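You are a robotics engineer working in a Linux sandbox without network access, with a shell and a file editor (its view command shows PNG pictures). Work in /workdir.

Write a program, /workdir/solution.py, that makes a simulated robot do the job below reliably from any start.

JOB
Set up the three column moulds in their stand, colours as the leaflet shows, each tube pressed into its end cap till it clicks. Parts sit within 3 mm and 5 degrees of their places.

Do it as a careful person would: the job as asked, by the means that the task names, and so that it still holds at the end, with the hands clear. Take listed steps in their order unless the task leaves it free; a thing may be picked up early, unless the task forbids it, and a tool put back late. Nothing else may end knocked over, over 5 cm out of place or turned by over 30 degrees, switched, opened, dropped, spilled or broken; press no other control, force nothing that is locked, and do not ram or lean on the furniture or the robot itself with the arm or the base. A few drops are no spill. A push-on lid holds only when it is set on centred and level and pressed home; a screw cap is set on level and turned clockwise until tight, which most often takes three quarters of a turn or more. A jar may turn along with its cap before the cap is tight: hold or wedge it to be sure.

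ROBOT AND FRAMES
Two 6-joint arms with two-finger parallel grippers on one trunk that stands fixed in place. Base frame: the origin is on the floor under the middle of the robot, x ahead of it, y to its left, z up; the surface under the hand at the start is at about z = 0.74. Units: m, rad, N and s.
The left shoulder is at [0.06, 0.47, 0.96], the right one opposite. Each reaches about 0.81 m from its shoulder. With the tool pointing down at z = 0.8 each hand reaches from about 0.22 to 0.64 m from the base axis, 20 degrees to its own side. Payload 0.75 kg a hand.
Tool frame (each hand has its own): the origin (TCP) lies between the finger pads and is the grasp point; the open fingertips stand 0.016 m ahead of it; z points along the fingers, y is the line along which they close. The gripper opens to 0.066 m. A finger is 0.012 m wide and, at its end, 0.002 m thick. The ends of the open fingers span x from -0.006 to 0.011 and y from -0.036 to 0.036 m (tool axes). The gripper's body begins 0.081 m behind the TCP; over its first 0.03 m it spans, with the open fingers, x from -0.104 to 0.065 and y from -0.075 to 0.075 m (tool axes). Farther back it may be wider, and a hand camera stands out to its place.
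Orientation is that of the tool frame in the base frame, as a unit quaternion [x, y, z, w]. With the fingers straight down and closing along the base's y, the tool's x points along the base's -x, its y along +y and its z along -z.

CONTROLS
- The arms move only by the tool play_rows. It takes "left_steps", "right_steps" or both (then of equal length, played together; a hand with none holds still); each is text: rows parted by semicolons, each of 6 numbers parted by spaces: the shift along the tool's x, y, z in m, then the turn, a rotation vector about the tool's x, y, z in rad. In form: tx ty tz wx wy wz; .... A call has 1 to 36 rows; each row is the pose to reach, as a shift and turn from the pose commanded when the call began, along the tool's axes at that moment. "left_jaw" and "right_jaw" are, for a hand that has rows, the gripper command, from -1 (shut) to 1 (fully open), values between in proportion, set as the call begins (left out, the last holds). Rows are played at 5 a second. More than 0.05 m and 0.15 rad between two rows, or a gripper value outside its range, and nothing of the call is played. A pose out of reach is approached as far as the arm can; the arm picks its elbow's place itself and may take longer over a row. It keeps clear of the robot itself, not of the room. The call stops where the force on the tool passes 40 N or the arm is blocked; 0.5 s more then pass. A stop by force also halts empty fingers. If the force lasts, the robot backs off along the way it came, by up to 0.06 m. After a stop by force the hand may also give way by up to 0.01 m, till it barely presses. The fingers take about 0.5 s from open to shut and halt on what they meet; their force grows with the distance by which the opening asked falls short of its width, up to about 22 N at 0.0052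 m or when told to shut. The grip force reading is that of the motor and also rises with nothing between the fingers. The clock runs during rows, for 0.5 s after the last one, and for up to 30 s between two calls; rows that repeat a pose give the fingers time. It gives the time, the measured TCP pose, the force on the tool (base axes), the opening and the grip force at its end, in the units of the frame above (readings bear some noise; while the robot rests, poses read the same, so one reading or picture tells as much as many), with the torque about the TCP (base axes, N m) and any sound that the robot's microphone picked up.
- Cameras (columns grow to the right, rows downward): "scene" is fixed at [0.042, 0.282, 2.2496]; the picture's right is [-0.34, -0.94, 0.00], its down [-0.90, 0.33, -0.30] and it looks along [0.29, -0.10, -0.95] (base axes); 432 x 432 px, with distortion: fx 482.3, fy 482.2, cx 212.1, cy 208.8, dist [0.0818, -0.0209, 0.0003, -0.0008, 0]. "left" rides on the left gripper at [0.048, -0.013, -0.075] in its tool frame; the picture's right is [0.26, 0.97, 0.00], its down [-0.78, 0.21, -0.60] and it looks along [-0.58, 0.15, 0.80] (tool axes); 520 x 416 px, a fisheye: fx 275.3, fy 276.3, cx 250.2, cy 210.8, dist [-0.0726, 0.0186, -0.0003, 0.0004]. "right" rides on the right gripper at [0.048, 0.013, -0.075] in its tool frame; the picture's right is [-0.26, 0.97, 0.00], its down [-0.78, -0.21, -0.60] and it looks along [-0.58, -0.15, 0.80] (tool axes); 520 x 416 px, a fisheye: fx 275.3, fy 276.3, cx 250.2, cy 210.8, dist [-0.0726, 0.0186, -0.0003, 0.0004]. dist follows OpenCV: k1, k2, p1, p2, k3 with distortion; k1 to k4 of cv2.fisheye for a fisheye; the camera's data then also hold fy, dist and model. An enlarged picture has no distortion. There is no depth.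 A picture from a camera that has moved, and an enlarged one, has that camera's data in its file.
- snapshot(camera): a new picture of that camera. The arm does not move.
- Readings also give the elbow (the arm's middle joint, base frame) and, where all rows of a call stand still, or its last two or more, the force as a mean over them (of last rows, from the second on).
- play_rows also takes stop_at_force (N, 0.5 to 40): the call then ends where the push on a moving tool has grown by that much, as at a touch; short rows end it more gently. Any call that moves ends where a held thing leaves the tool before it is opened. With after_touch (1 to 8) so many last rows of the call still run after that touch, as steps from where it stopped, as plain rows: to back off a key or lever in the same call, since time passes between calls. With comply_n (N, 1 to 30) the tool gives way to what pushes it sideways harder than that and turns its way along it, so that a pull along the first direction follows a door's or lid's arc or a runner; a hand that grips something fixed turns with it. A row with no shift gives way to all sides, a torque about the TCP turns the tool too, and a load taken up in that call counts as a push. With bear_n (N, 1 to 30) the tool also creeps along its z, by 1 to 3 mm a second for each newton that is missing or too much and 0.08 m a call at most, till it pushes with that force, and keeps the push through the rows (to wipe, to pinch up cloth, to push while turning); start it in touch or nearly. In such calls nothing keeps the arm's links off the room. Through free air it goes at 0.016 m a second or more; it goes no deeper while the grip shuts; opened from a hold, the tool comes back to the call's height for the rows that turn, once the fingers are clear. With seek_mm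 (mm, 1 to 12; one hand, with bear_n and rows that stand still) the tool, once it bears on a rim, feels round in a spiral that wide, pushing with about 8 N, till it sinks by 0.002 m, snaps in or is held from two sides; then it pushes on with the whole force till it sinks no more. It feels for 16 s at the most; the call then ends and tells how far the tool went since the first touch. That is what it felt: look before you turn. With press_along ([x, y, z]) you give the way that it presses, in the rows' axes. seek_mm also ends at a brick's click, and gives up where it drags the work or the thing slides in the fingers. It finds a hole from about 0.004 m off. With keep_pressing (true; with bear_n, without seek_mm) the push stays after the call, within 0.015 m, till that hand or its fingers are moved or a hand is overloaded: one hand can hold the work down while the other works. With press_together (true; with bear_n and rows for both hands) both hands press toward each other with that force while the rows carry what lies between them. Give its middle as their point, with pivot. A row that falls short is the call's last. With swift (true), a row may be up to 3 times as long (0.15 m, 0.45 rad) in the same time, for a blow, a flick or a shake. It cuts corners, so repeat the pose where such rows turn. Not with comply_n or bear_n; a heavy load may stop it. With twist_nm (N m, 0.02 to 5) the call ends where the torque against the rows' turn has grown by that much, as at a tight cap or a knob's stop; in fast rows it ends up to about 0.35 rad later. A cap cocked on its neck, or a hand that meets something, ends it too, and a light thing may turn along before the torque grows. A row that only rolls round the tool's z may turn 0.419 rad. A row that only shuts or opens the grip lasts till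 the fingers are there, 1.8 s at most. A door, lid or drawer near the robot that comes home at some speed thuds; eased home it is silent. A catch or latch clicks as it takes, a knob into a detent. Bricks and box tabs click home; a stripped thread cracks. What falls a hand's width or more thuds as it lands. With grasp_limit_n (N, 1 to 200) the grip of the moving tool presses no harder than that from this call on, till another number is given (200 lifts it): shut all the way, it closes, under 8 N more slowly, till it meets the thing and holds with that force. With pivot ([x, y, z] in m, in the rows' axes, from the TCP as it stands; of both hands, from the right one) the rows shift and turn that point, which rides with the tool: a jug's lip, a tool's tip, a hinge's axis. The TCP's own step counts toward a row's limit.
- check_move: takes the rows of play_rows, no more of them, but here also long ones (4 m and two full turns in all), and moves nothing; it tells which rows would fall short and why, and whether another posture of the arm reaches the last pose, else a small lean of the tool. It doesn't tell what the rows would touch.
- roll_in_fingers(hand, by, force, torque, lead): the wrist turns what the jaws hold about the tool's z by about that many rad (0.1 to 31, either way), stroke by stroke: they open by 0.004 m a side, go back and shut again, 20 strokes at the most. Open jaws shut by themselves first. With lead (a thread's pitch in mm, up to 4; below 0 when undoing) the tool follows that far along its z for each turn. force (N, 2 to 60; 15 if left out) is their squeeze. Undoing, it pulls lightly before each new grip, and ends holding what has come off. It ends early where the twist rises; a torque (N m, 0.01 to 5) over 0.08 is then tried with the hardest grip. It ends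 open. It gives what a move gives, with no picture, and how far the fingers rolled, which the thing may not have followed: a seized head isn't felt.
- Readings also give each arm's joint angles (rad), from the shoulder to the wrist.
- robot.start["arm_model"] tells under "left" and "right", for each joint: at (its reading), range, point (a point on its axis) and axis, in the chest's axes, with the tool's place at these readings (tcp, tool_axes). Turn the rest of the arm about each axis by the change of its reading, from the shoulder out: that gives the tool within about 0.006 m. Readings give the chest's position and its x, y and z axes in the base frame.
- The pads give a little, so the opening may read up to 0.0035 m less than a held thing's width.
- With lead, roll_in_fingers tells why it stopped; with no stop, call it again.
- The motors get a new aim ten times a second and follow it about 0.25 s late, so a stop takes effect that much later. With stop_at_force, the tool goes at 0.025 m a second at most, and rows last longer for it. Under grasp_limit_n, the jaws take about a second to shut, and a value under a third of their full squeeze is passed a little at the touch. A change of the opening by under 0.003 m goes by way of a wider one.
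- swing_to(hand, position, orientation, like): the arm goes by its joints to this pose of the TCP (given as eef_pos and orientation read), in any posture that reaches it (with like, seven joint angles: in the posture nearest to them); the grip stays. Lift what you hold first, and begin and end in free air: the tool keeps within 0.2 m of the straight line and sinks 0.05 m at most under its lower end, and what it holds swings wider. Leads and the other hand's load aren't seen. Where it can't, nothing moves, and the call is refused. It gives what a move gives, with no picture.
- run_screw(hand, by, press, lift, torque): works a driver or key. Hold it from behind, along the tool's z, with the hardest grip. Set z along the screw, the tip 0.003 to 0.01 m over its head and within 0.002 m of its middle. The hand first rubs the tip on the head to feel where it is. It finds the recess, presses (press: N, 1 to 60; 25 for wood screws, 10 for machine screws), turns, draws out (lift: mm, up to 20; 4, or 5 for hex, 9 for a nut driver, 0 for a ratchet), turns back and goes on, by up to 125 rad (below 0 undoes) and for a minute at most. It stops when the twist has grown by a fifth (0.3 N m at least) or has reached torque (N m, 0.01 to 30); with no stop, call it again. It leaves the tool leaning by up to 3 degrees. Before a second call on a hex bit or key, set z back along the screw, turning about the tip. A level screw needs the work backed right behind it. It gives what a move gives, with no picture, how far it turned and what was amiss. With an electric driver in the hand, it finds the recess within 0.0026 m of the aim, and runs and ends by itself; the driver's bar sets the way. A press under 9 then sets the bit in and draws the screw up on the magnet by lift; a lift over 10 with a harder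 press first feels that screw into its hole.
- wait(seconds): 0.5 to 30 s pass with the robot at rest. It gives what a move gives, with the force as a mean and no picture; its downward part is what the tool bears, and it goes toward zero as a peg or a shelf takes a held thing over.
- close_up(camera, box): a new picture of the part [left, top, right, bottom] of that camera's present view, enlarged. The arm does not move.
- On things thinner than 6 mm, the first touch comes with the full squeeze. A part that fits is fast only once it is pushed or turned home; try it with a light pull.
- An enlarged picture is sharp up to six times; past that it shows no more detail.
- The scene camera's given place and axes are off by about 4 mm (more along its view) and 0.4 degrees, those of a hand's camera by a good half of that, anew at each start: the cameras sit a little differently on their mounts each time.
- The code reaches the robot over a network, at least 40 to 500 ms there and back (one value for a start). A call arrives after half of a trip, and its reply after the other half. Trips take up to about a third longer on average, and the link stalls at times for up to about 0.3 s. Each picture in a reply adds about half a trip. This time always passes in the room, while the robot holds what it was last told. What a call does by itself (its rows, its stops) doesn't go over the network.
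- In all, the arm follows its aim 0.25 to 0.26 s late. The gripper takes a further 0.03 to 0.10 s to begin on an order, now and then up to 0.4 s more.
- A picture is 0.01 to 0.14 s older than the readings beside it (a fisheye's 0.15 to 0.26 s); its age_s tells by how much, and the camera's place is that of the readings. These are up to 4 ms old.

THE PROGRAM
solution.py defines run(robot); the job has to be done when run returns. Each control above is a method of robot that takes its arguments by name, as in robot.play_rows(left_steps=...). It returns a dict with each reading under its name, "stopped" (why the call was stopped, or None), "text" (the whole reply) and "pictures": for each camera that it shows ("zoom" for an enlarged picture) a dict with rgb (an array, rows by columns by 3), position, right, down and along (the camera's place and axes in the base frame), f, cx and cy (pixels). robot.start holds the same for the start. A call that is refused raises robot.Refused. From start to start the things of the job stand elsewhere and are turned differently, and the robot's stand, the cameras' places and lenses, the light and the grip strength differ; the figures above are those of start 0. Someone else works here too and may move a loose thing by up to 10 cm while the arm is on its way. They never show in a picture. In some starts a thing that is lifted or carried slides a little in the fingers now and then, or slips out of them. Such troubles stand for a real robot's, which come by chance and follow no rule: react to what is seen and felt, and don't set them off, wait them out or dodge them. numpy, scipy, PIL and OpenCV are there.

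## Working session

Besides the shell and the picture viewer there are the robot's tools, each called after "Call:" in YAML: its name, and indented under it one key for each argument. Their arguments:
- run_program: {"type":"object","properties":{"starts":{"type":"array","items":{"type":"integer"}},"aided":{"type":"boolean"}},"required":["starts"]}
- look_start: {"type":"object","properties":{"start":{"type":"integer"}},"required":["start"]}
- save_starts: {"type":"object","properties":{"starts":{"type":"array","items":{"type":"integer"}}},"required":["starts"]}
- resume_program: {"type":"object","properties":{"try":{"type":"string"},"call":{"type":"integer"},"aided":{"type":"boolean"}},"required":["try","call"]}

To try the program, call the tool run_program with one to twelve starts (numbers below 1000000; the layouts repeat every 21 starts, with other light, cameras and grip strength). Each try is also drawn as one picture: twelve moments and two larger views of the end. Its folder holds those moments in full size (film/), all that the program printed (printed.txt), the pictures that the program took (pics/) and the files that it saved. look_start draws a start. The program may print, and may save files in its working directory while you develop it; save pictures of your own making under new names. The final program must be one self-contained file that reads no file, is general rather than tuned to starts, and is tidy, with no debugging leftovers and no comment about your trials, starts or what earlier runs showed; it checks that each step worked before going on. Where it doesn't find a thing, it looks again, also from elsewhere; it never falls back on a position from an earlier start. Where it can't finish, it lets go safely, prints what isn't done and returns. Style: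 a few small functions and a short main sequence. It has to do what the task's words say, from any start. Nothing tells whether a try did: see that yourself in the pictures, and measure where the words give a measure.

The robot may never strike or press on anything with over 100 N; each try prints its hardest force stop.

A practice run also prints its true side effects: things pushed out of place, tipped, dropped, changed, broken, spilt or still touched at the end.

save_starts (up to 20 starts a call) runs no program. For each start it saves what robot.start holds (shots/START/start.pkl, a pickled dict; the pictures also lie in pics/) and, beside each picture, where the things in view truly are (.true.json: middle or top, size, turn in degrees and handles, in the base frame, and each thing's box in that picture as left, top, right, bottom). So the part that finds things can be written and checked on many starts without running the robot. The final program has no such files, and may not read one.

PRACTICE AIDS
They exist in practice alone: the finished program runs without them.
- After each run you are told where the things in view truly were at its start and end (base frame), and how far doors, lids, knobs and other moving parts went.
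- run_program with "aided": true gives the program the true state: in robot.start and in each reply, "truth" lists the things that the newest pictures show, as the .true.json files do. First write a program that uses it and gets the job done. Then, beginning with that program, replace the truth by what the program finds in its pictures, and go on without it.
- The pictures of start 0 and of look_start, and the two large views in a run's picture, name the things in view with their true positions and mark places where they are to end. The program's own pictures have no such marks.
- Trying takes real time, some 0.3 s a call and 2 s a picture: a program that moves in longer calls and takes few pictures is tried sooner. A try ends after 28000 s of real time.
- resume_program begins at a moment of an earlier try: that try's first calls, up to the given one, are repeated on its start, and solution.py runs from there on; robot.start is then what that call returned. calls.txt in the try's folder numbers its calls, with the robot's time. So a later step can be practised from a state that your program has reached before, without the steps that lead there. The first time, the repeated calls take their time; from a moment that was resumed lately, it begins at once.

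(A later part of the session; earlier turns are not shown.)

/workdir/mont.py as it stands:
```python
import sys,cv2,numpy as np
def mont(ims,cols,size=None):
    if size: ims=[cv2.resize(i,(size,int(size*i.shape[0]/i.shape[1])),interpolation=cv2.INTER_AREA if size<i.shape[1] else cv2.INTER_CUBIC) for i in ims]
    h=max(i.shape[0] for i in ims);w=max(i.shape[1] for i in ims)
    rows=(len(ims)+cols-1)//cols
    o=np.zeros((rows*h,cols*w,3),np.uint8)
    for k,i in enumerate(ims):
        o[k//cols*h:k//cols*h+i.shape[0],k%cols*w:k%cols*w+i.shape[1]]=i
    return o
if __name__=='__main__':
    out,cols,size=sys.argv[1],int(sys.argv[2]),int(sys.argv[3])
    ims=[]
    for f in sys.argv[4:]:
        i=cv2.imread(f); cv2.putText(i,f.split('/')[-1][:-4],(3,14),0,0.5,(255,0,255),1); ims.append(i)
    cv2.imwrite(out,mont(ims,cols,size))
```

Call:
run_program:
  starts: [153,154,155,156,157,158,159,160,161,162,163,164]

```text
start 153: the program ran to its end; ended at 1143 s after 436 calls; force stops 0; side effects: none; picture: runs/026_start153/film.png
truly, at the start (base frame, m): yoke middle [0.397, 0.02, 0.765], turned -90.0 degrees; end cap middle [0.397, 0.235, 0.761], turned -90.0 degrees; pull-through rod middle [0.491, -0.393, 0.824], turned 149.0 degrees; rod guide middle [0.622, -0.307, 0.759], turned 114.0 degrees; end cap middle [0.397, 0.321, 0.761], turned -90.0 degrees; pull-through rod middle [0.615, -0.459, 0.815], turned 66.0 degrees; rod guide middle [0.321, -0.366, 0.756], turned 8.0 degrees; end cap middle [0.397, 0.407, 0.761], turned -90.0 degrees; pull-through rod middle [0.345, -0.215, 0.824], turned -93.0 degrees; rod guide middle [0.424, -0.296, 0.759], turned 104.0 degrees; mould tube middle [0.542, 0.235, 0.804], turned 90.0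 degrees; mould tube middle [0.542, 0.321, 0.804], turned 90.0 degrees; mould tube middle [0.635, 0.527, 0.795], turned -167.0 degrees; column mould board middle [0.482, 0.02, 0.749], turned -90.0 degrees; column stand middle [0.552, 0.02, 0.793], turned -90.0 degrees
truly, at the end (base frame, m): yoke middle [0.552, 0.019, 0.823], turned -90.0 degrees; end cap middle [0.552, -0.052, 0.771], turned -163.0 degrees; pull-through rod middle [0.551, 0.092, 0.838], turned -109.0 degrees; rod guide middle [0.552, 0.091, 0.876], turned 125.0 degrees; end cap middle [0.553, 0.018, 0.771], turned 145.0 degrees; pull-through rod middle [0.552, 0.018, 0.838], turned -180.0 degrees; rod guide middle [0.553, 0.018, 0.876], turned -161.0 degrees; end cap middle [0.552, 0.091, 0.771], turned 104.0 degrees; pull-through rod middle [0.551, -0.052, 0.838], turned -12.0 degrees; rod guide middle [0.552, -0.052, 0.876], turned -157.0 degrees; mould tube middle [0.552, -0.052, 0.818], turned -10.0 degrees; mould tube middle [0.553, 0.018, 0.818], turned 119.0 degrees; mould tube middle [0.552, 0.091, 0.818], turned 149.0 degrees

start 154: the program ran to its end; ended at 1196 s after 499 calls; force stops 0; side effects: none; picture: runs/026_start154/film.png
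truly, at the start (base frame, m): yoke middle [0.447, 0.07, 0.765], turned -90.0 degrees; end cap middle [0.447, 0.285, 0.761], turned -90.0 degrees; pull-through rod middle [0.393, -0.343, 0.824], turned 8.0 degrees; rod guide middle [0.458, -0.419, 0.75], turned 74.0 degrees; end cap middle [0.447, 0.371, 0.761], turned -90.0 degrees; pull-through rod middle [0.352, -0.133, 0.815], turned 178.0 degrees; rod guide middle [0.661, -0.438, 0.75], turned -163.0 degrees; end cap middle [0.481, 0.506, 0.759], turned 175.0 degrees; pull-through rod middle [0.626, -0.156, 0.824], turned -138.0 degrees; rod guide middle [0.359, 0.064, 0.751], turned 90.0 degrees; mould tube middle [0.592, 0.285, 0.804], turned 90.0 degrees; mould tube middle [0.592, 0.371, 0.804], turned 90.0 degrees; mould tube middle [0.666, 0.575, 0.795], turned -154.0 degrees; column mould board middle [0.532, 0.07, 0.749], turned -90.0 degrees; column stand middle [0.602, 0.07, 0.793], turned -90.0 degrees
truly, at the end (base frame, m): yoke middle [0.602, 0.07, 0.823], turned -90.0 degrees; end cap middle [0.602, -0.002, 0.771], turned -22.0 degrees; pull-through rod middle [0.601, 0.141, 0.838], turned 88.0 degrees; rod guide middle [0.601, 0.142, 0.876], turned 166.0 degrees; end cap middle [0.602, 0.07, 0.771], turned -33.0 degrees; pull-through rod middle [0.602, 0.071, 0.838], turned -111.0 degrees; rod guide middle [0.602, 0.07, 0.876], turned -174.0 degrees; end cap middle [0.602, 0.142, 0.771], turned -38.0 degrees; pull-through rod middle [0.602, -0.003, 0.838], turned -102.0 degrees; rod guide middle [0.602, -0.002, 0.876], turned 120.0 degrees; mould tube middle [0.602, -0.002, 0.818], turned 0.0 degrees; mould tube middle [0.602, 0.07, 0.818], turned 95.0 degrees; mould tube middle [0.602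, 0.142, 0.818], turned 155.0 degrees

start 155: the program ran to its end; ended at 1207 s after 472 calls; force stops 0; side effects: none; picture: runs/026_start155/film.png
truly, at the start (base frame, m): yoke middle [0.397, 0.02, 0.765], turned -90.0 degrees; end cap middle [0.397, 0.235, 0.761], turned -90.0 degrees; pull-through rod middle [0.305, -0.13, 0.815], turned 160.0 degrees; rod guide middle [0.607, -0.299, 0.759], turned 174.0 degrees; end cap middle [0.397, 0.321, 0.761], turned -90.0 degrees; pull-through rod middle [0.35, -0.373, 0.824], turned -72.0 degrees; rod guide middle [0.477, -0.42, 0.756], turned -146.0 degrees; end cap middle [0.364, 0.405, 0.761], turned 163.0 degrees; pull-through rod middle [0.45, -0.184, 0.824], turned 118.0 degrees; rod guide middle [0.381, -0.302, 0.759], turned -172.0 degrees; mould tube middle [0.542, 0.235, 0.804], turned 90.0 degrees; mould tube middle [0.514, 0.37, 0.804], turned -50.0 degrees; mould tube middle [0.42, 0.549, 0.795], turned 10.0 degrees; column mould board middle [0.482, 0.02, 0.749], turned -90.0 degrees; column stand middle [0.552, 0.02, 0.793], turned -90.0 degrees
truly, at the end (base frame, m): yoke middle [0.553, 0.019, 0.823], turned -90.0 degrees; end cap middle [0.553, -0.052, 0.771], turned -139.0 degrees; pull-through rod middle [0.554, 0.091, 0.838], turned -160.0 degrees; rod guide middle [0.553, 0.091, 0.876], turned -118.0 degrees; end cap middle [0.554, 0.019, 0.771], turned 146.0 degrees; pull-through rod middle [0.555, 0.019, 0.838], turned -162.0 degrees; rod guide middle [0.554, 0.019, 0.876], turned -37.0 degrees; end cap middle [0.553, 0.091, 0.771], turned 55.0 degrees; pull-through rod middle [0.553, -0.052, 0.838], turned 85.0 degrees; rod guide middle [0.553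, -0.052, 0.876], turned 34.0 degrees; mould tube middle [0.553, -0.052, 0.818], turned 20.0 degrees; mould tube middle [0.554, 0.019, 0.818], turned -159.0 degrees; mould tube middle [0.554, 0.091, 0.818], turned 110.0 degrees
Trying again: the yellow guide is not where it was.

start 156: the program ran to its end; ended at 1053 s after 456 calls; force stops 0; side effects: none; picture: runs/026_start156/film.png
truly, at the start (base frame, m): yoke middle [0.397, 0.02, 0.765], turned -90.0 degrees; end cap middle [0.397, 0.235, 0.761], turned -90.0 degrees; pull-through rod middle [0.359, -0.457, 0.815], turned 44.0 degrees; rod guide middle [0.577, -0.246, 0.759], turned -176.0 degrees; end cap middle [0.397, 0.321, 0.761], turned -90.0 degrees; pull-through rod middle [0.587, -0.487, 0.815], turned 161.0 degrees; rod guide middle [0.571, -0.337, 0.759], turned 15.0 degrees; end cap middle [0.409, 0.512, 0.752], turned 137.0 degrees; pull-through rod middle [0.557, -0.177, 0.824], turned -87.0 degrees; rod guide middle [0.316, -0.245, 0.755], turned 72.0 degrees; mould tube middle [0.542, 0.235, 0.804], turned 90.0 degrees; mould tube middle [0.542, 0.321, 0.804], turned 90.0 degrees; mould tube middle [0.51, 0.503, 0.795], turned 135.0 degrees; column mould board middle [0.482, 0.02, 0.749], turned -90.0 degrees; column stand middle [0.552, 0.02, 0.793], turned -90.0 degrees
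truly, at the end (base frame, m): yoke middle [0.551, 0.021, 0.823], turned -90.0 degrees; end cap middle [0.552, -0.051, 0.771], turned -164.0 degrees; pull-through rod middle [0.553, 0.091, 0.838], turned 158.0 degrees; rod guide middle [0.552, 0.091, 0.876], turned -116.0 degrees; end cap middle [0.552, 0.022, 0.771], turned -33.0 degrees; pull-through rod middle [0.552, 0.022, 0.838], turned -66.0 degrees; rod guide middle [0.552, 0.022, 0.876], turned -14.0 degrees; end cap middle [0.552, 0.092, 0.771], turned -132.0 degrees; pull-through rod middle [0.552, -0.05, 0.838], turned -45.0 degrees; rod guide middle [0.552, -0.051, 0.876], turned -35.0 degrees; mould tube middle [0.552, -0.051, 0.818], turned -9.0 degrees; mould tube middle [0.552, 0.022, 0.818], turned 118.0 degrees; mould tube middle [0.552, 0.092, 0.818], turned 125.0 degrees

start 157: the program ran to its end; ended at 1593 s after 549 calls; force stops 0; side effects: none; picture: runs/026_start157/film.png
truly, at the start (base frame, m): yoke middle [0.447, 0.07, 0.765], turned -90.0 degrees; end cap middle [0.447, 0.285, 0.761], turned -90.0 degrees; pull-through rod middle [0.556, -0.411, 0.815], turned 51.0 degrees; rod guide middle [0.427, -0.423, 0.75], turned 137.0 degrees; end cap middle [0.447, 0.371, 0.761], turned -90.0 degrees; pull-through rod middle [0.526, -0.137, 0.824], turned -98.0 degrees; rod guide middle [0.372, -0.271, 0.757], turned -104.0 degrees; end cap middle [0.481, 0.498, 0.761], turned 36.0 degrees; pull-through rod middle [0.663, -0.122, 0.824], turned 77.0 degrees; rod guide middle [0.36, 0.019, 0.754], turned 72.0 degrees; mould tube middle [0.585, 0.273, 0.804], turned -83.0 degrees; mould tube middle [0.592, 0.371, 0.804], turned 90.0 degrees; mould tube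 middle [0.613, 0.458, 0.804], turned -77.0 degrees; column mould board middle [0.532, 0.07, 0.749], turned -90.0 degrees; column stand middle [0.602, 0.07, 0.793], turned -90.0 degrees
truly, at the end (base frame, m): yoke middle [0.602, 0.07, 0.823], turned -90.0 degrees; end cap middle [0.602, -0.002, 0.771], turned -148.0 degrees; pull-through rod middle [0.602, 0.141, 0.838], turned 123.0 degrees; rod guide middle [0.602, 0.142, 0.876], turned -144.0 degrees; end cap middle [0.602, 0.07, 0.771], turned 157.0 degrees; pull-through rod middle [0.603, 0.069, 0.838], turned -46.0 degrees; rod guide middle [0.603, 0.07, 0.876], turned 35.0 degrees; end cap middle [0.601, 0.141, 0.771], turned -12.0 degrees; pull-through rod middle [0.603, -0.002, 0.838], turned 103.0 degrees; rod guide middle [0.602, -0.002, 0.876], turned 111.0 degrees; mould tube middle [0.602, -0.002, 0.818], turned 172.0 degrees; mould tube middle [0.602, 0.07, 0.818], turned 21.0 degrees; mould tube middle [0.601, 0.141, 0.818], turned -103.0 degrees

start 158: the program ran to its end; ended at 1021 s after 461 calls; force stops 0; side effects: none; picture: runs/026_start158/film.png
truly, at the start (base frame, m): yoke middle [0.347, 0.07, 0.765], turned -90.0 degrees; end cap middle [0.347, 0.285, 0.761], turned -90.0 degrees; pull-through rod middle [0.428, -0.248, 0.824], turned 146.0 degrees; rod guide middle [0.426, -0.174, 0.759], turned -174.0 degrees; end cap middle [0.347, 0.371, 0.761], turned -90.0 degrees; pull-through rod middle [0.326, -0.246, 0.824], turned 25.0 degrees; rod guide middle [0.323, -0.34, 0.759], turned -111.0 degrees; end cap middle [0.339, 0.483, 0.761], turned -61.0 degrees; pull-through rod middle [0.55, -0.158, 0.824], turned -88.0 degrees; rod guide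 middle [0.568, -0.289, 0.759], turned -41.0 degrees; mould tube middle [0.492, 0.285, 0.804], turned 90.0 degrees; mould tube middle [0.492, 0.371, 0.804], turned 90.0 degrees; mould tube middle [0.473, 0.478, 0.804], turned 48.0 degrees; column mould board middle [0.432, 0.07, 0.749], turned -90.0 degrees; column stand middle [0.502, 0.07, 0.793], turned -90.0 degrees; leaflet middle [0.733, -0.037, 0.873], turned -88.0 degrees
truly, at the end (base frame, m): yoke middle [0.501, 0.071, 0.823], turned -90.0 degrees; end cap middle [0.501, 0.0, 0.771], turned 101.0 degrees; pull-through rod middle [0.5, 0.144, 0.838], turned 77.0 degrees; rod guide middle [0.501, 0.143, 0.876], turned -135.0 degrees; end cap middle [0.501, 0.071, 0.771], turned 155.0 degrees; pull-through rod middle [0.5, 0.072, 0.838], turned 124.0 degrees; rod guide middle [0.501, 0.072, 0.876], turned 121.0 degrees; end cap middle [0.501, 0.143, 0.771], turned 133.0 degrees; pull-through rod middle [0.5, 0.0, 0.838], turned -51.0 degrees; rod guide middle [0.5, 0.001, 0.876], turned -52.0 degrees; mould tube middle [0.501, 0.0, 0.818], turned 11.0 degrees; mould tube middle [0.501, 0.071, 0.818], turned 34.0 degrees; mould tube middle [0.501, 0.143, 0.818], turned -2.0 degrees

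start 159: the program ran to its end; ended at 1253 s after 504 calls; force stops 0; side effects: none; picture: runs/026_start159/film.png
truly, at the start (base frame, m): yoke middle [0.397, 0.12, 0.765], turned -90.0 degrees; end cap middle [0.397, 0.335, 0.761], turned -90.0 degrees; pull-through rod middle [0.523, -0.097, 0.824], turned 80.0 degrees; rod guide middle [0.366, -0.177, 0.759], turned 145.0 degrees; end cap middle [0.397, 0.421, 0.761], turned -90.0 degrees; pull-through rod middle [0.425, -0.383, 0.815], turned -36.0 degrees; rod guide middle [0.644, -0.242, 0.756], turned -168.0 degrees; end cap middle [0.396, 0.529, 0.761], turned -28.0 degrees; pull-through rod middle [0.61, -0.146, 0.824], turned -179.0 degrees; rod guide middle [0.316, -0.086, 0.755], turned -90.0 degrees; mould tube middle [0.542, 0.335, 0.804], turned 90.0 degrees; mould tube middle [0.542, 0.421, 0.804], turned 90.0 degrees; mould tube middle [0.542, 0.507, 0.804], turned 90.0 degrees; column mould board middle [0.482, 0.12, 0.749], turned -90.0 degrees; column stand middle [0.552, 0.12, 0.793], turned -90.0 degrees
truly, at the end (base frame, m): yoke middle [0.553, 0.121, 0.823], turned -90.0 degrees; end cap middle [0.553, 0.049, 0.771], turned 148.0 degrees; pull-through rod middle [0.554, 0.191, 0.838], turned 150.0 degrees; rod guide middle [0.554, 0.191, 0.876], turned 106.0 degrees; end cap middle [0.553, 0.12, 0.771], turned 158.0 degrees; pull-through rod middle [0.554, 0.121, 0.838], turned 55.0 degrees; rod guide middle [0.553, 0.121, 0.876], turned -180.0 degrees; end cap middle [0.554, 0.191, 0.771], turned 174.0 degrees; pull-through rod middle [0.554, 0.048, 0.838], turned -130.0 degrees; rod guide middle [0.554, 0.048, 0.876], turned 141.0 degrees; mould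 tube middle [0.553, 0.049, 0.818], turned 31.0 degrees; mould tube middle [0.553, 0.12, 0.818], turned 23.0 degrees; mould tube middle [0.554, 0.192, 0.818], turned 31.0 degrees
Trying again: the left arm has no clear way.

start 160: the program ran to its end; ended at 1235 s after 491 calls; force stops 0; side effects: none; picture: runs/026_start160/film.png
truly, at the start (base frame, m): yoke middle [0.397, 0.12, 0.765], turned -90.0 degrees; end cap middle [0.371, 0.33, 0.761], turned 6.0 degrees; pull-through rod middle [0.4, -0.089, 0.824], turned -176.0 degrees; rod guide middle [0.31, -0.104, 0.754], turned -147.0 degrees; end cap middle [0.395, 0.459, 0.761], turned -176.0 degrees; pull-through rod middle [0.602, -0.412, 0.752], turned 175.0 degrees; rod guide middle [0.467, -0.224, 0.759], turned -176.0 degrees; end cap middle [0.427, 0.568, 0.757], turned 95.0 degrees; pull-through rod middle [0.61, -0.092, 0.824], turned -94.0 degrees; rod guide middle [0.615, -0.166, 0.759], turned 93.0 degrees; mould tube middle [0.542, 0.335, 0.804], turned 90.0 degrees; mould tube middle [0.542, 0.421, 0.804], turned 90.0 degrees; mould tube middle [0.59, 0.535, 0.804], turned 101.0 degrees; column mould board middle [0.482, 0.12, 0.749], turned -90.0 degrees; column stand middle [0.552, 0.12, 0.793], turned -90.0 degrees
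truly, at the end (base frame, m): yoke middle [0.551, 0.12, 0.823], turned -90.0 degrees; end cap middle [0.551, 0.048, 0.771], turned 167.0 degrees; pull-through rod middle [0.552, 0.191, 0.838], turned -144.0 degrees; rod guide middle [0.552, 0.192, 0.876], turned -167.0 degrees; end cap middle [0.551, 0.121, 0.771], turned 162.0 degrees; pull-through rod middle [0.551, 0.122, 0.838], turned 69.0 degrees; rod guide middle [0.552, 0.121, 0.876], turned -156.0 degrees; end cap middle [0.552, 0.191, 0.771], turned -124.0 degrees; pull-through rod middle [0.55, 0.048, 0.838], turned -105.0 degrees; rod guide middle [0.551, 0.048, 0.876], turned 72.0 degrees; mould tube middle [0.551, 0.048, 0.818], turned 22.0 degrees; mould tube middle [0.551, 0.121, 0.818], turned 29.0 degrees; mould tube middle [0.552, 0.191, 0.818], turned 41.0 degrees
Trying again: the orange cap is not where it was.

start 161: the program ran to its end; ended at 2170 s after 607 calls; force stops 0; side effects: none; picture: runs/026_start161/film.png
truly, at the start (base frame, m): yoke middle [0.397, 0.07, 0.765], turned -90.0 degrees; end cap middle [0.397, 0.285, 0.761], turned -90.0 degrees; pull-through rod middle [0.623, -0.173, 0.824], turned 77.0 degrees; rod guide middle [0.451, -0.261, 0.759], turned 34.0 degrees; end cap middle [0.42, 0.396, 0.761], turned 160.0 degrees; pull-through rod middle [0.555, -0.209, 0.824], turned 115.0 degrees; rod guide middle [0.404, -0.408, 0.75], turned 32.0 degrees; end cap middle [0.394, 0.482, 0.761], turned -178.0 degrees; pull-through rod middle [0.684, -0.447, 0.752], turned 180.0 degrees; rod guide middle [0.336, -0.159, 0.759], turned -170.0 degrees; mould tube middle [0.542, 0.285, 0.804], turned 90.0 degrees; mould tube middle [0.542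, 0.371, 0.804], turned 90.0 degrees; mould tube middle [0.533, 0.558, 0.795], turned -20.0 degrees; column mould board middle [0.482, 0.07, 0.749], turned -90.0 degrees; column stand middle [0.552, 0.07, 0.793], turned -90.0 degrees
truly, at the end (base frame, m): yoke middle [0.552, 0.07, 0.823], turned -90.0 degrees; end cap middle [0.551, -0.003, 0.771], turned -32.0 degrees; pull-through rod middle [0.553, 0.069, 0.838], turned 136.0 degrees; rod guide middle [0.552, 0.069, 0.876], turned 93.0 degrees; end cap middle [0.552, 0.069, 0.771], turned -157.0 degrees; pull-through rod middle [0.55, -0.003, 0.838], turned -167.0 degrees; rod guide middle [0.551, -0.003, 0.876], turned -47.0 degrees; end cap middle [0.553, 0.142, 0.771], turned 53.0 degrees; pull-through rod middle [0.554, 0.141, 0.838], turned 97.0 degrees; rod guide middle [0.553, 0.141, 0.876], turned -150.0 degrees; mould tube middle [0.551, -0.003, 0.818], turned -9.0 degrees; mould tube middle [0.552, 0.069, 0.818], turned 91.0 degrees; mould tube middle [0.553, 0.142, 0.818], turned -60.0 degrees

start 162: the program ran to its end; ended at 1224 s after 485 calls; force stops 0; side effects: none; picture: runs/026_start162/film.png
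truly, at the start (base frame, m): yoke middle [0.297, 0.07, 0.765], turned -90.0 degrees; end cap middle [0.297, 0.285, 0.761], turned -90.0 degrees; pull-through rod middle [0.298, -0.317, 0.824], turned -97.0 degrees; rod guide middle [0.502, -0.224, 0.759], turned -14.0 degrees; end cap middle [0.297, 0.371, 0.761], turned -90.0 degrees; pull-through rod middle [0.294, -0.237, 0.824], turned -137.0 degrees; rod guide middle [0.535, -0.34, 0.757], turned -62.0 degrees; end cap middle [0.364, 0.561, 0.752], turned -93.0 degrees; pull-through rod middle [0.198, -0.176, 0.815], turned 90.0 degrees; rod guide middle [0.406, -0.454, 0.75], turned -119.0 degrees; mould tube middle [0.442, 0.285, 0.804], turned 90.0 degrees; mould tube middle [0.442, 0.371, 0.804], turned 90.0 degrees; mould tube middle [0.599, 0.471, 0.766], turned -85.0 degrees; column stand middle [0.452, 0.07, 0.793], turned -90.0 degrees; column mould board middle [0.382, 0.07, 0.749], turned -90.0 degrees; leaflet middle [0.686, 0.084, 0.873], turned -83.0 degrees
truly, at the end (base frame, m): yoke middle [0.451, 0.071, 0.823], turned -90.0 degrees; end cap middle [0.452, -0.001, 0.771], turned 69.0 degrees; pull-through rod middle [0.451, 0.144, 0.838], turned 174.0 degrees; rod guide middle [0.451, 0.143, 0.876], turned 36.0 degrees; end cap middle [0.451, 0.072, 0.771], turned 38.0 degrees; pull-through rod middle [0.451, 0.072, 0.838], turned 148.0 degrees; rod guide middle [0.451, 0.072, 0.876], turned 51.0 degrees; end cap middle [0.451, 0.143, 0.771], turned 147.0 degrees; pull-through rod middle [0.451, -0.001, 0.838], turned 141.0 degrees; rod guide middle [0.452, 0.0, 0.876], turned 161.0 degrees; mould tube middle [0.452, -0.001, 0.818], turned 99.0 degrees; mould tube middle [0.451,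 0.072, 0.818], turned 39.0 degrees; mould tube middle [0.451, 0.143, 0.818], turned -175.0 degrees

start 163: the program ran to its end; ended at 1325 s after 511 calls; force stops 0; side effects: none; picture: runs/026_start163/film.png
truly, at the start (base frame, m): yoke middle [0.397, 0.07, 0.765], turned -90.0 degrees; end cap middle [0.397, 0.285, 0.761], turned -90.0 degrees; pull-through rod middle [0.474, -0.419, 0.815], turned -170.0 degrees; rod guide middle [0.62, -0.212, 0.759], turned -105.0 degrees; end cap middle [0.397, 0.371, 0.761], turned -90.0 degrees; pull-through rod middle [0.48, -0.277, 0.824], turned 101.0 degrees; rod guide middle [0.317, -0.297, 0.756], turned -81.0 degrees; end cap middle [0.576, 0.574, 0.752], turned 143.0 degrees; pull-through rod middle [0.539, -0.197, 0.824], turned 174.0 degrees; rod guide middle [0.335, -0.21, 0.759], turned -12.0 degrees; mould tube middle [0.542, 0.285, 0.804], turned 90.0 degrees; mould tube middle [0.542, 0.371, 0.804], turned 90.0 degrees; mould tube middle [0.6, 0.466, 0.804], turned -109.0 degrees; column mould board middle [0.482, 0.07, 0.749], turned -90.0 degrees; column stand middle [0.552, 0.07, 0.793], turned -90.0 degrees; leaflet middle [0.75, 0.115, 0.873], turned -89.0 degrees
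truly, at the end (base frame, m): yoke middle [0.551, 0.07, 0.823], turned -90.0 degrees; end cap middle [0.551, -0.003, 0.771], turned 162.0 degrees; pull-through rod middle [0.551, 0.142, 0.838], turned -102.0 degrees; rod guide middle [0.552, 0.141, 0.876], turned -85.0 degrees; end cap middle [0.552, 0.069, 0.771], turned 148.0 degrees; pull-through rod middle [0.552, 0.069, 0.838], turned 21.0 degrees; rod guide middle [0.551, 0.069, 0.876], turned 7.0 degrees; end cap middle [0.551, 0.142, 0.771], turned 111.0 degrees; pull-through rod middle [0.551, -0.003, 0.838], turned 119.0 degrees; rod guide middle [0.551, -0.003, 0.876], turned -118.0 degrees; mould tube middle [0.551, -0.003, 0.818], turned 2.0 degrees; mould tube middle [0.552, 0.069, 0.818], turned 20.0 degrees; mould tube middle [0.551, 0.142, 0.818], turned -160.0 degrees

start 164: the program ran to its end; ended at 1228 s after 442 calls; force stops 0; side effects: none; picture: runs/026_start164/film.png
truly, at the start (base frame, m): yoke middle [0.397, 0.02, 0.765], turned -90.0 degrees; end cap middle [0.397, 0.235, 0.761], turned -90.0 degrees; pull-through rod middle [0.307, -0.314, 0.815], turned -21.0 degrees; rod guide middle [0.47, -0.299, 0.759], turned -14.0 degrees; end cap middle [0.397, 0.321, 0.761], turned -90.0 degrees; pull-through rod middle [0.409, -0.461, 0.815], turned -15.0 degrees; rod guide middle [0.511, -0.195, 0.759], turned 18.0 degrees; end cap middle [0.409, 0.523, 0.752], turned 139.0 degrees; pull-through rod middle [0.551, -0.343, 0.824], turned -113.0 degrees; rod guide middle [0.306, -0.011, 0.751], turned 2.0 degrees; mould tube middle [0.542, 0.235, 0.804], turned 90.0 degrees; mould tube middle [0.542, 0.321, 0.804], turned 90.0 degrees; mould tube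 middle [0.561, 0.525, 0.795], turned 106.0 degrees; column mould board middle [0.482, 0.02, 0.749], turned -90.0 degrees; column stand middle [0.552, 0.02, 0.793], turned -90.0 degrees
truly, at the end (base frame, m): yoke middle [0.551, 0.02, 0.823], turned -90.0 degrees; end cap middle [0.551, -0.052, 0.771], turned -140.0 degrees; pull-through rod middle [0.551, 0.093, 0.838], turned 59.0 degrees; rod guide middle [0.552, 0.092, 0.876], turned 76.0 degrees; end cap middle [0.551, 0.021, 0.771], turned -28.0 degrees; pull-through rod middle [0.55, 0.022, 0.838], turned 123.0 degrees; rod guide middle [0.551, 0.021, 0.876], turned -73.0 degrees; end cap middle [0.551, 0.093, 0.771], turned -95.0 degrees; pull-through rod middle [0.552, -0.051, 0.838], turned -54.0 degrees; rod guide middle [0.552, -0.052, 0.876], turned 42.0 degrees; mould tube middle [0.551, -0.052, 0.818], turned 19.0 degrees; mould tube middle [0.551, 0.021, 0.818], turned 111.0 degrees; mould tube middle [0.551, 0.093, 0.818], turned 85.0 degrees
```

```bash
cd /workdir && export OMP_NUM_THREADS=1; grep -H " leaflet {" runs/026_*/trace.txt | cut -c1-200; grep -n "leaflet\|SURVEY" runs/026_start161/trace.txt | cut -c1-170 | head -60
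```

```text
runs/026_start153/trace.txt:#27 z25 14s/307 leaflet {'purple': [0.39, -0.13, -0.28], 'teal': [-0.32, 0.2, -0.31], 'yellow': [0.46, 0.46, 0.78]}
runs/026_start154/trace.txt:#26 z24 13s/233 leaflet {'purple': [0.41, -0.1, -0.23], 'teal': [-0.27, 0.28, -0.25], 'yellow': [0.39, 0.39, 0.73]}
runs/026_start155/trace.txt:#25 z23 13s/242 leaflet {'purple': [0.41, -0.14, -0.24], 'teal': [-0.25, 0.39, -0.23], 'yellow': [0.41, 0.41, 0.76]}
runs/026_start156/trace.txt:#27 z25 12s/124 leaflet {'purple': [0.41, -0.14, -0.25], 'teal': [-0.29, 0.34, -0.27], 'yellow': [0.43, 0.43, 0.78]}
runs/026_start157/trace.txt:#77 z71 296s/1199 leaflet {'purple': [0.46, -0.15, -0.25], 'teal': [-0.23, 0.46, -0.22], 'yellow': [0.43, 0.43, 0.79]}
runs/026_start158/trace.txt:#25 z23 12s/230 leaflet {'purple': [0.44, -0.14, -0.27], 'teal': [-0.27, 0.37, -0.25], 'yellow': [0.43, 0.43, 0.8]}
runs/026_start159/trace.txt:#25 z23 12s/251 leaflet {'purple': [0.48, -0.11, -0.22], 'teal': [-0.26, 0.38, -0.24], 'yellow': [0.39, 0.38, 0.77]}
runs/026_start160/trace.txt:#26 z24 11s/267 leaflet {'purple': [0.44, -0.14, -0.25], 'teal': [-0.28, 0.37, -0.26], 'yellow': [0.43, 0.43, 0.8]}
runs/026_start161/trace.txt:#122 z116 647s/2051 leaflet {'purple': [-0.0, 0.0, -0.0], 'teal': [-0.03, -0.01, -0.01], 'yellow': [0.24, 0.03, 0.03]}
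runs/026_start162/trace.txt:#26 z24 13s/321 leaflet {'purple': [0.47, -0.1, -0.21], 'teal': [-0.23, 0.41, -0.21], 'yellow': [0.35, 0.35, 0.72]}
runs/026_start163/trace.txt:#25 z23 13s/200 leaflet {'purple': [0.46, -0.1, -0.22], 'teal': [-0.26, 0.36, -0.23], 'yellow': [0.38, 0.39, 0.74]}
runs/026_start164/trace.txt:#26 z24 13s/263 leaflet {'purple': [0.41, -0.17, -0.27], 'teal': [-0.28, 0.39, -0.26], 'yellow': [0.44, 0.45, 0.83]}
6:#11 z9 13s/119     try white leaflet fit[(721.8 135.3 878.4 t58.7) s0.79 n194] (0.03, 0)
7:#11 z9 13s/119 inspect white leaflet fit[(721.8 135.3 878.4 t58.7) s0.79 n194]
676:#63 z61 13s/1269 SURVEY missing white tube white tube white tube purple rod
1045:#98 z94 415s/1857 SURVEY missing white tube white tube purple rod
1258:#121 z115 647s/2048 SURVEY missing white tube white tube
1259:#122 z116 647s/2051 leaflet {'purple': [-0.0, 0.0, -0.0], 'teal': [-0.03, -0.01, -0.01], 'yellow': [0.24, 0.03, 0.03]}
1448:#161 z138 888s/2227 SURVEY missing white tube
1590:#173 z149 978s/2329 SURVEY missing white tube
1718:#184 z159 1055s/2430 SURVEY missing white tube
1800:#192 z166 1131s/2491 SURVEY missing
```

View /workdir/runs/026_start161/film.png

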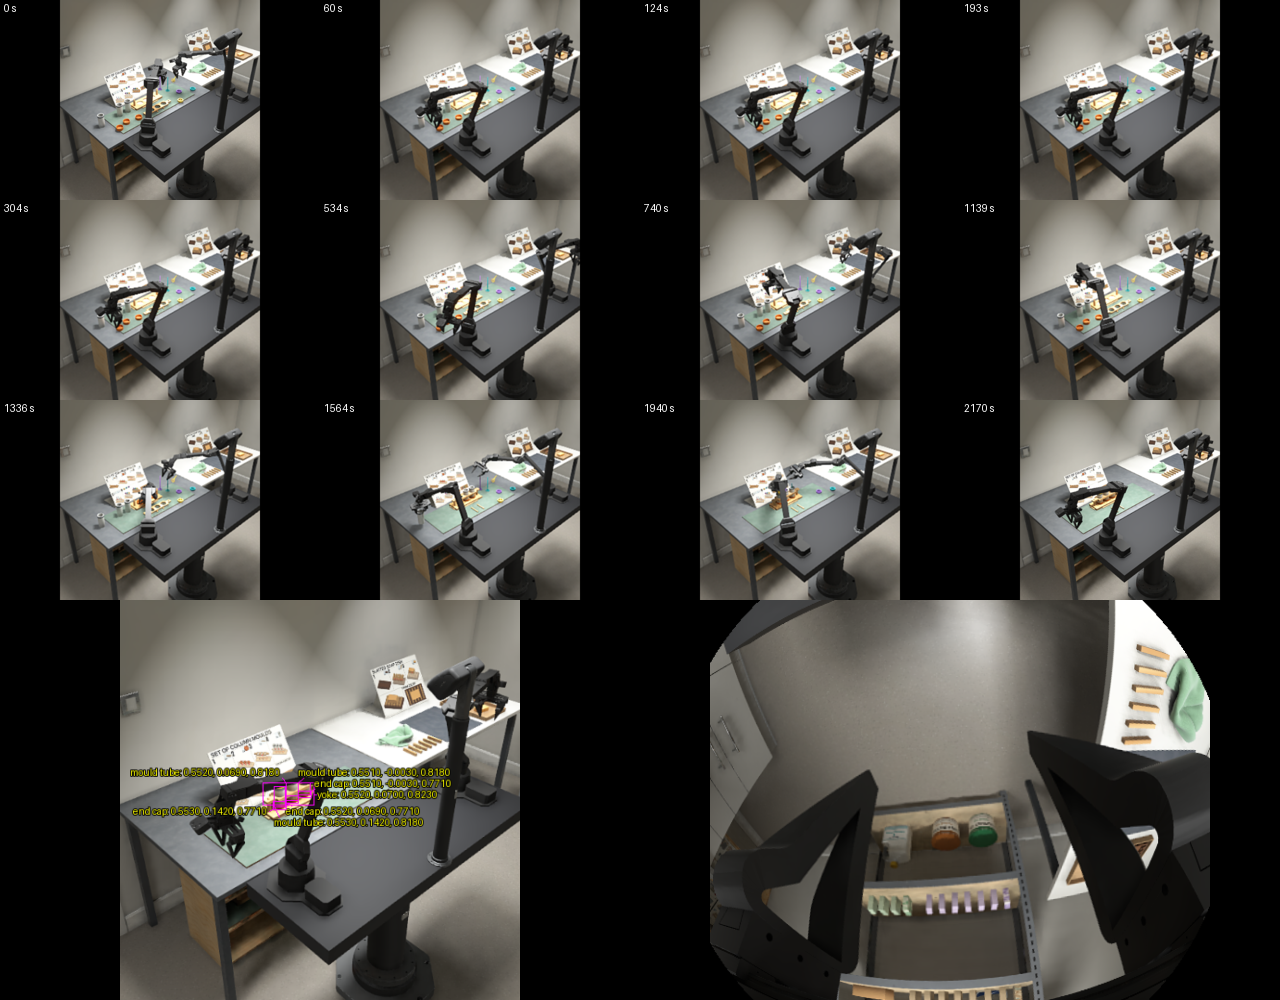

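```bash
cd /workdir && export OMP_NUM_THREADS=1; grep "inspect\|SURVEY" runs/026_start161/trace.txt | cut -c1-130 | head -64; cd dev; python3 ld.py 026_start161 4 390 1:raw 2:raw 3:raw 4:raw 5:raw 6:raw 116:raw 9:raw
```

```text
#9 z7 13s/38 inspect wooden stand fit[(559.3 67.5 751.7 t1.1) s0.78 n398]
#11 z9 13s/119 inspect white leaflet fit[(721.8 135.3 878.4 t58.7) s0.79 n194]
#12 z10 13s/210 inspect wooden yoke fit[(391.2 78.2 759.1 t0.1) s0.63 n188]
#13 z11 13s/259 inspect wooden yoke fit[None s0.00 n0]
#14 z12 13s/301 inspect wooden yoke fit[None s0.00 n0]
#15 z13 13s/329 inspect wooden yoke fit[None s0.00 n0]
#16 z14 13s/356 inspect wooden yoke fit[None s0.00 n0]
#17 z15 13s/380 inspect wooden yoke fit[None s0.00 n0]
#18 z16 13s/386 inspect orange cap fit[(412.0 404.6 749.0 t0.1) s0.90 n152]
#19 z17 13s/401 inspect white tube fit[(523.7 566.9 740.1 t0.3) s0.39 n155]
#20 z18 13s/411 inspect white tube fit[(261.0 390.9 782.3 t0.3) s0.21 n31]
#21 z19 13s/420 inspect white tube fit[None s0.00 n0]
#22 z20 13s/431 inspect white tube fit[None s0.00 n0]
#23 z21 13s/438 inspect white tube fit[None s0.00 n0]
#24 z22 13s/450 inspect white tube fit[(533.0 380.5 749.0 t0.2) s0.60 n112]
#25 z23 13s/460 inspect white tube fit[(541.5 374.9 742.1 t0.2) s0.52 n115]
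#26 z24 13s/464 inspect orange cap fit[(390.0 293.4 749.0 t0.1) s0.90 n154]
#27 z25 13s/470 inspect orange cap fit[(385.8 490.4 749.0 t0.1) s0.61 n76]
#28 z26 13s/480 inspect orange cap fit[None s0.00 n0]
#29 z27 13s/489 inspect orange cap fit[None s0.00 n0]
#30 z28 13s/494 inspect orange cap fit[None s0.00 n0]
#31 z29 13s/503 inspect orange cap fit[None s0.00 n0]
#32 z30 13s/509 inspect orange cap fit[None s0.00 n0]
#33 z31 13s/523 inspect purple guide fit[(445.9 -252.3 749.0 t0.0) s0.76 n118]
#34 z32 13s/541 inspect teal guide fit[(399.8 -400.5 740.0 t0.0) s0.76 n114]
#35 z33 13s/572 inspect yellow guide fit[(331.4 -151.4 749.0 t0.0) s0.76 n117]
#36 z34 13s/594 inspect purple rod fit[None s0.00 n0]
#37 z35 13s/607 inspect purple rod fit[None s0.00 n0]
#38 z36 13s/629 inspect teal rod fit[(549.5 -199.5 749.0 t0.1) s0.60 n88]
#39 z37 13s/643 inspect teal rod fit[(549.5 -199.5 749.0 t0.2) s0.59 n84]
#40 z38 13s/662 inspect teal rod fit[(549.5 -199.5 749.0 t0.1) s0.58 n80]
#41 z39 13s/675 inspect teal rod fit[(549.5 -199.5 749.0 t0.2) s0.60 n88]
#42 z40 13s/689 inspect teal rod fit[(549.5 -199.5 749.0 t0.1) s0.59 n83]
#43 z41 13s/710 inspect yellow rod fit[None s0.00 n0]
#44 z42 13s/726 inspect yellow rod fit[None s0.00 n0]
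#45 z43 13s/739 inspect yellow rod fit[(644.8 -84.1 761.1 t94.6) s0.20 n43]
#46 z44 13s/757 inspect yellow rod fit[None s0.00 n0]
#47 z45 13s/778 inspect yellow rod fit[None s0.00 n0]
#48 z46 13s/793 inspect yellow rod fit[None s0.00 n0]
#49 z47 13s/902 inspect white tube fit[None s0.00 n0]
#50 z48 13s/917 inspect white tube fit[None s0.00 n0]
#51 z49 13s/934 inspect white tube fit[None s0.00 n0]
#52 z50 13s/945 inspect white tube fit[None s0.00 n0]
#53 z51 13s/969 inspect white tube fit[None s0.00 n0]
#54 z52 13s/991 inspect white tube fit[None s0.00 n0]
#55 z53 13s/1026 inspect purple rod fit[None s0.00 n0]
#56 z54 13s/1050 inspect purple rod fit[None s0.00 n0]
#57 z55 13s/1072 inspect purple rod fit[None s0.00 n0]
#58 z56 13s/1094 inspect purple rod fit[None s0.00 n0]
#59 z57 13s/1107 inspect purple rod fit[(691.1 -233.1 755.5 t30.9) s0.15 n21]
#60 z58 13s/1127 inspect purple rod fit[None s0.00 n0]
#61 z59 13s/1244 inspect yellow rod fit[None s0.00 n0]
#62 z60 13s/1258 inspect yellow rod fit[None s0.00 n0]
#63 z61 13s/1269 inspect yellow rod fit[(641.7 -372.2 761.1 t96.5) s0.72 n88]
#63 z61 13s/1269 SURVEY missing white tube white tube white tube purple rod
#72 z68 415s/1282 inspect white tube fit[(523.3 567.1 740.1 t0.2) s0.92 n248]
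#73 z69 415s/1306 inspect white tube fit[None s0.00 n0]
#74 z70 415s/1327 inspect white tube fit[None s0.00 n0]
#75 z71 415s/1342 inspect white tube fit[None s0.00 n0]
#76 z72 415s/1369 inspect white tube fit[None s0.00 n0]
#77 z73 415s/1395 inspect white tube fit[None s0.00 n0]
#78 z74 415s/1419 inspect white tube fit[None s0.00 n0]
#79 z75 415s/1442 inspect purple rod fit[(616.4 -162.7 749.0 t0.1) s0.51 n56]
#80 z76 415s/1459 inspect purple rod fit[(604.8 -152.7 755.6 t7.4) s0.21 n29]
```

View /tmp/m.png

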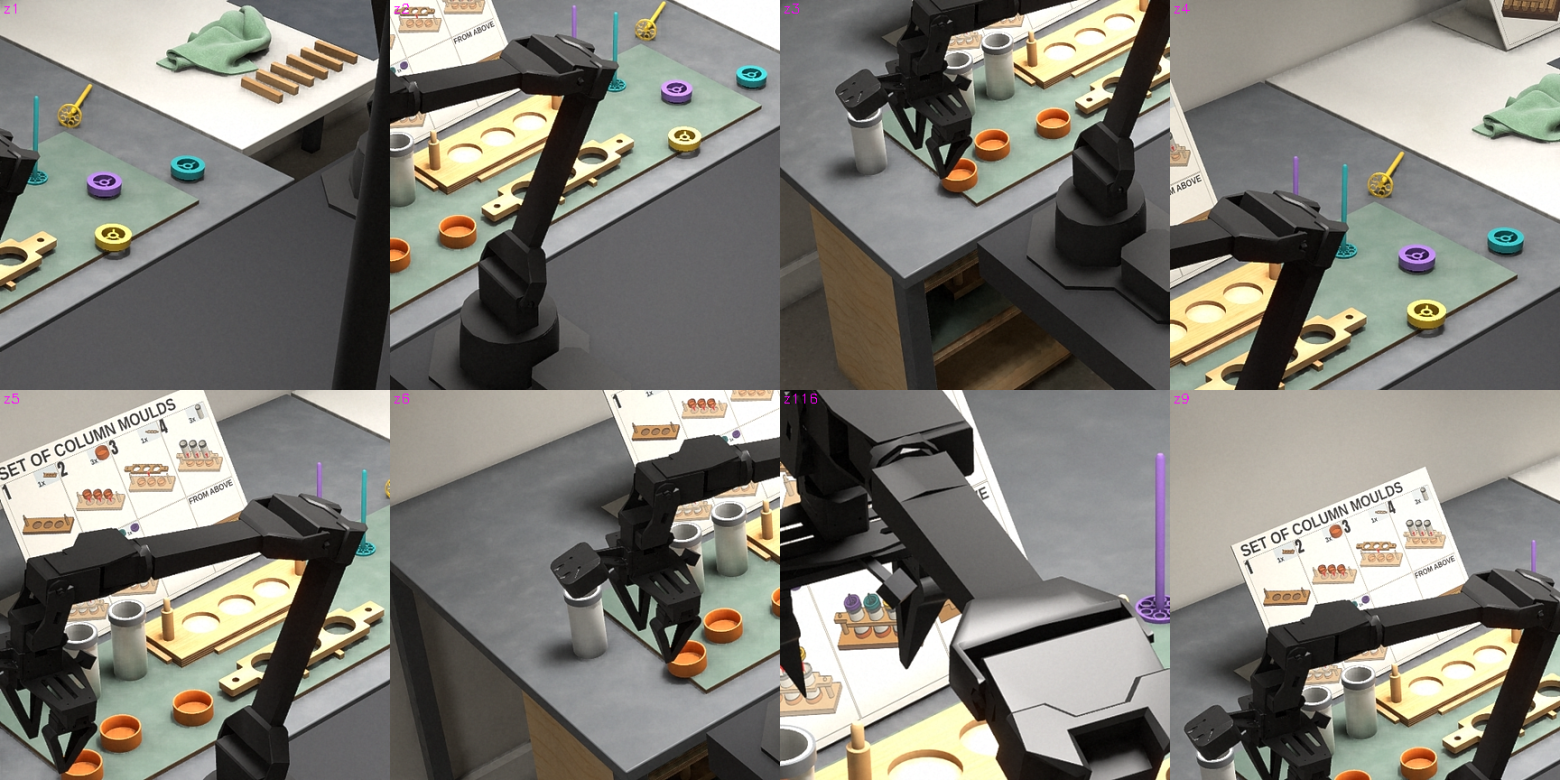

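```bash
cd /workdir && cat > dev/cams.py <<'E'
import glob,pickle,re,numpy as np
S={}
for f in glob.glob('/workdir/shots/*/start.pkl')+glob.glob('/workdir/runs/*/start.pkl'):
    n=int(re.findall(r'(\d+)/start.pkl',f)[0])
    if n not in S:
        p=pickle.load(open(f,'rb'))['pictures']['scene'];S[n]=(np.array(p['position']),np.array(p['along']),p['f'],p['rgb'].shape)
for L in range(21):
    print(L,' | '.join('%d: %.2f %.2f %.2f f%d'%(n,*S[n][0],S[n][2]) for n in sorted(S) if n%21==L))
E
python3 dev/cams.py
```

```text
0 0: 0.04 0.28 2.25 f482 | 21: 0.20 -0.03 1.92 f301 | 105: 0.18 -0.13 1.90 f402 | 126: 0.11 0.26 1.91 f358 | 147: -0.07 0.02 2.22 f462
1 1: 0.17 0.32 1.90 f405 | 22: 0.16 0.08 1.93 f357 | 43: 0.17 0.26 1.92 f386 | 64: 0.19 0.12 1.94 f361 | 106: 0.16 0.30 1.90 f391 | 148: 0.20 0.13 1.94 f362
2 2: 0.12 0.17 1.94 f326 | 23: 0.08 0.33 1.91 f345 | 44: -0.03 -0.00 2.26 f464 | 65: 0.11 -0.11 1.91 f306 | 149: 0.08 0.27 1.92 f334
3 3: 0.27 0.40 1.87 f337 | 24: 0.25 0.38 1.87 f335 | 45: 0.22 0.29 1.90 f329 | 87: 0.20 0.38 1.87 f338 | 108: 0.20 0.38 1.87 f338 | 150: -0.00 0.34 2.20 f477
4 4: 0.17 0.32 1.92 f393 | 25: -0.12 -0.20 2.21 f512 | 46: 0.21 -0.08 1.96 f356 | 88: -0.09 -1.01 2.31 f588 | 130: 0.14 0.38 1.89 f382 | 151: 0.06 0.29 1.89 f330
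5 5: 0.02 -0.86 1.98 f588 | 26: 0.13 0.18 1.89 f368 | 47: 0.02 0.09 2.24 f467 | 68: 0.14 0.35 1.92 f465 | 131: 0.19 0.30 1.87 f426 | 152: 0.21 0.24 1.89 f424
6 6: -0.02 0.34 2.22 f439 | 27: 0.14 0.30 1.90 f335 | 111: 0.20 0.13 1.94 f324 | 153: 0.16 0.27 1.91 f335
7 7: -0.01 0.07 1.93 f351 | 28: 0.12 -0.07 1.96 f335 | 49: 0.16 0.07 1.98 f342 | 70: 0.22 -0.04 1.99 f312 | 133: 0.05 0.26 1.93 f326 | 154: 0.16 -0.09 1.97 f335
8 8: 0.15 0.06 1.90 f318 | 29: 0.11 0.55 1.75 f364 | 92: 0.23 0.02 1.92 f331 | 134: 0.14 0.17 1.89 f348 | 155: 0.17 0.02 1.90 f329
9 9: 0.10 0.26 1.89 f385 | 30: 0.16 -0.03 1.93 f332 | 114: 0.16 0.29 1.90 f403 | 156: 0.18 0.08 1.94 f361
10 10: 0.07 -0.12 2.21 f500 | 31: 0.28 0.10 1.90 f366 | 52: 0.24 0.05 1.90 f327 | 73: 0.02 0.25 2.18 f454 | 136: 0.10 -0.37 2.16 f588 | 157: 0.16 -1.05 1.66 f588
11 11: 0.06 0.14 1.84 f333 | 32: -0.05 0.35 2.15 f490 | 95: 0.07 0.18 1.84 f337 | 137: 0.16 0.12 1.87 f340 | 158: -0.06 0.40 2.13 f501
12 12: 0.15 0.17 1.86 f374 | 33: 0.18 0.27 1.85 f386 | 117: 0.22 0.15 1.88 f375 | 159: 0.06 0.07 1.84 f370
13 13: 0.16 0.24 1.96 f418 | 34: 0.18 0.33 1.94 f417 | 55: 0.16 0.33 1.94 f414 | 76: 0.18 0.27 1.96 f418 | 160: 0.19 0.26 1.96 f417
14 14: 0.16 -0.05 2.01 f329 | 35: 0.10 -0.16 1.98 f345 | 56: -0.14 0.69 2.11 f527 | 98: 0.12 -0.87 1.50 f482 | 119: -0.16 0.87 1.98 f559 | 161: -1.07 1.42 2.14 f588
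15 15: -0.31 -0.88 2.28 f588 | 36: 0.09 0.10 1.92 f331 | 57: 0.08 0.09 1.91 f331 | 78: -0.46 0.84 2.29 f588 | 162: 0.12 -0.15 1.91 f370
16 16: -0.00 -0.08 2.25 f492 | 37: -0.14 -0.08 2.21 f499 | 100: 0.05 0.15 1.91 f349 | 142: 0.18 -0.13 1.92 f340 | 163: 0.04 0.39 2.24 f481
17 17: 0.03 0.11 2.23 f465 | 38: 0.12 -0.31 2.21 f588 | 122: -0.04 -0.17 2.19 f506 | 143: 0.02 -0.32 2.18 f588 | 164: 0.09 -1.02 2.29 f588
18 18: 0.24 0.44 1.87 f338 | 39: 0.20 0.30 1.90 f358 | 60: 0.18 0.10 1.92 f350 | 102: 0.18 0.07 1.92 f343 | 144: 0.18 0.28 1.90 f374
19 19: 0.25 -0.04 1.97 f352 | 61: 0.22 -0.04 1.97 f364 | 82: 0.19 0.34 1.92 f380 | 103: 0.21 0.33 1.92 f373 | 124: 0.06 0.39 2.24 f502 | 145: 0.22 0.28 1.94 f375
20 20: -0.03 0.13 1.85 f349 | 125: -0.00 0.10 1.87 f350 | 146: 0.18 -0.21 1.88 f427
```

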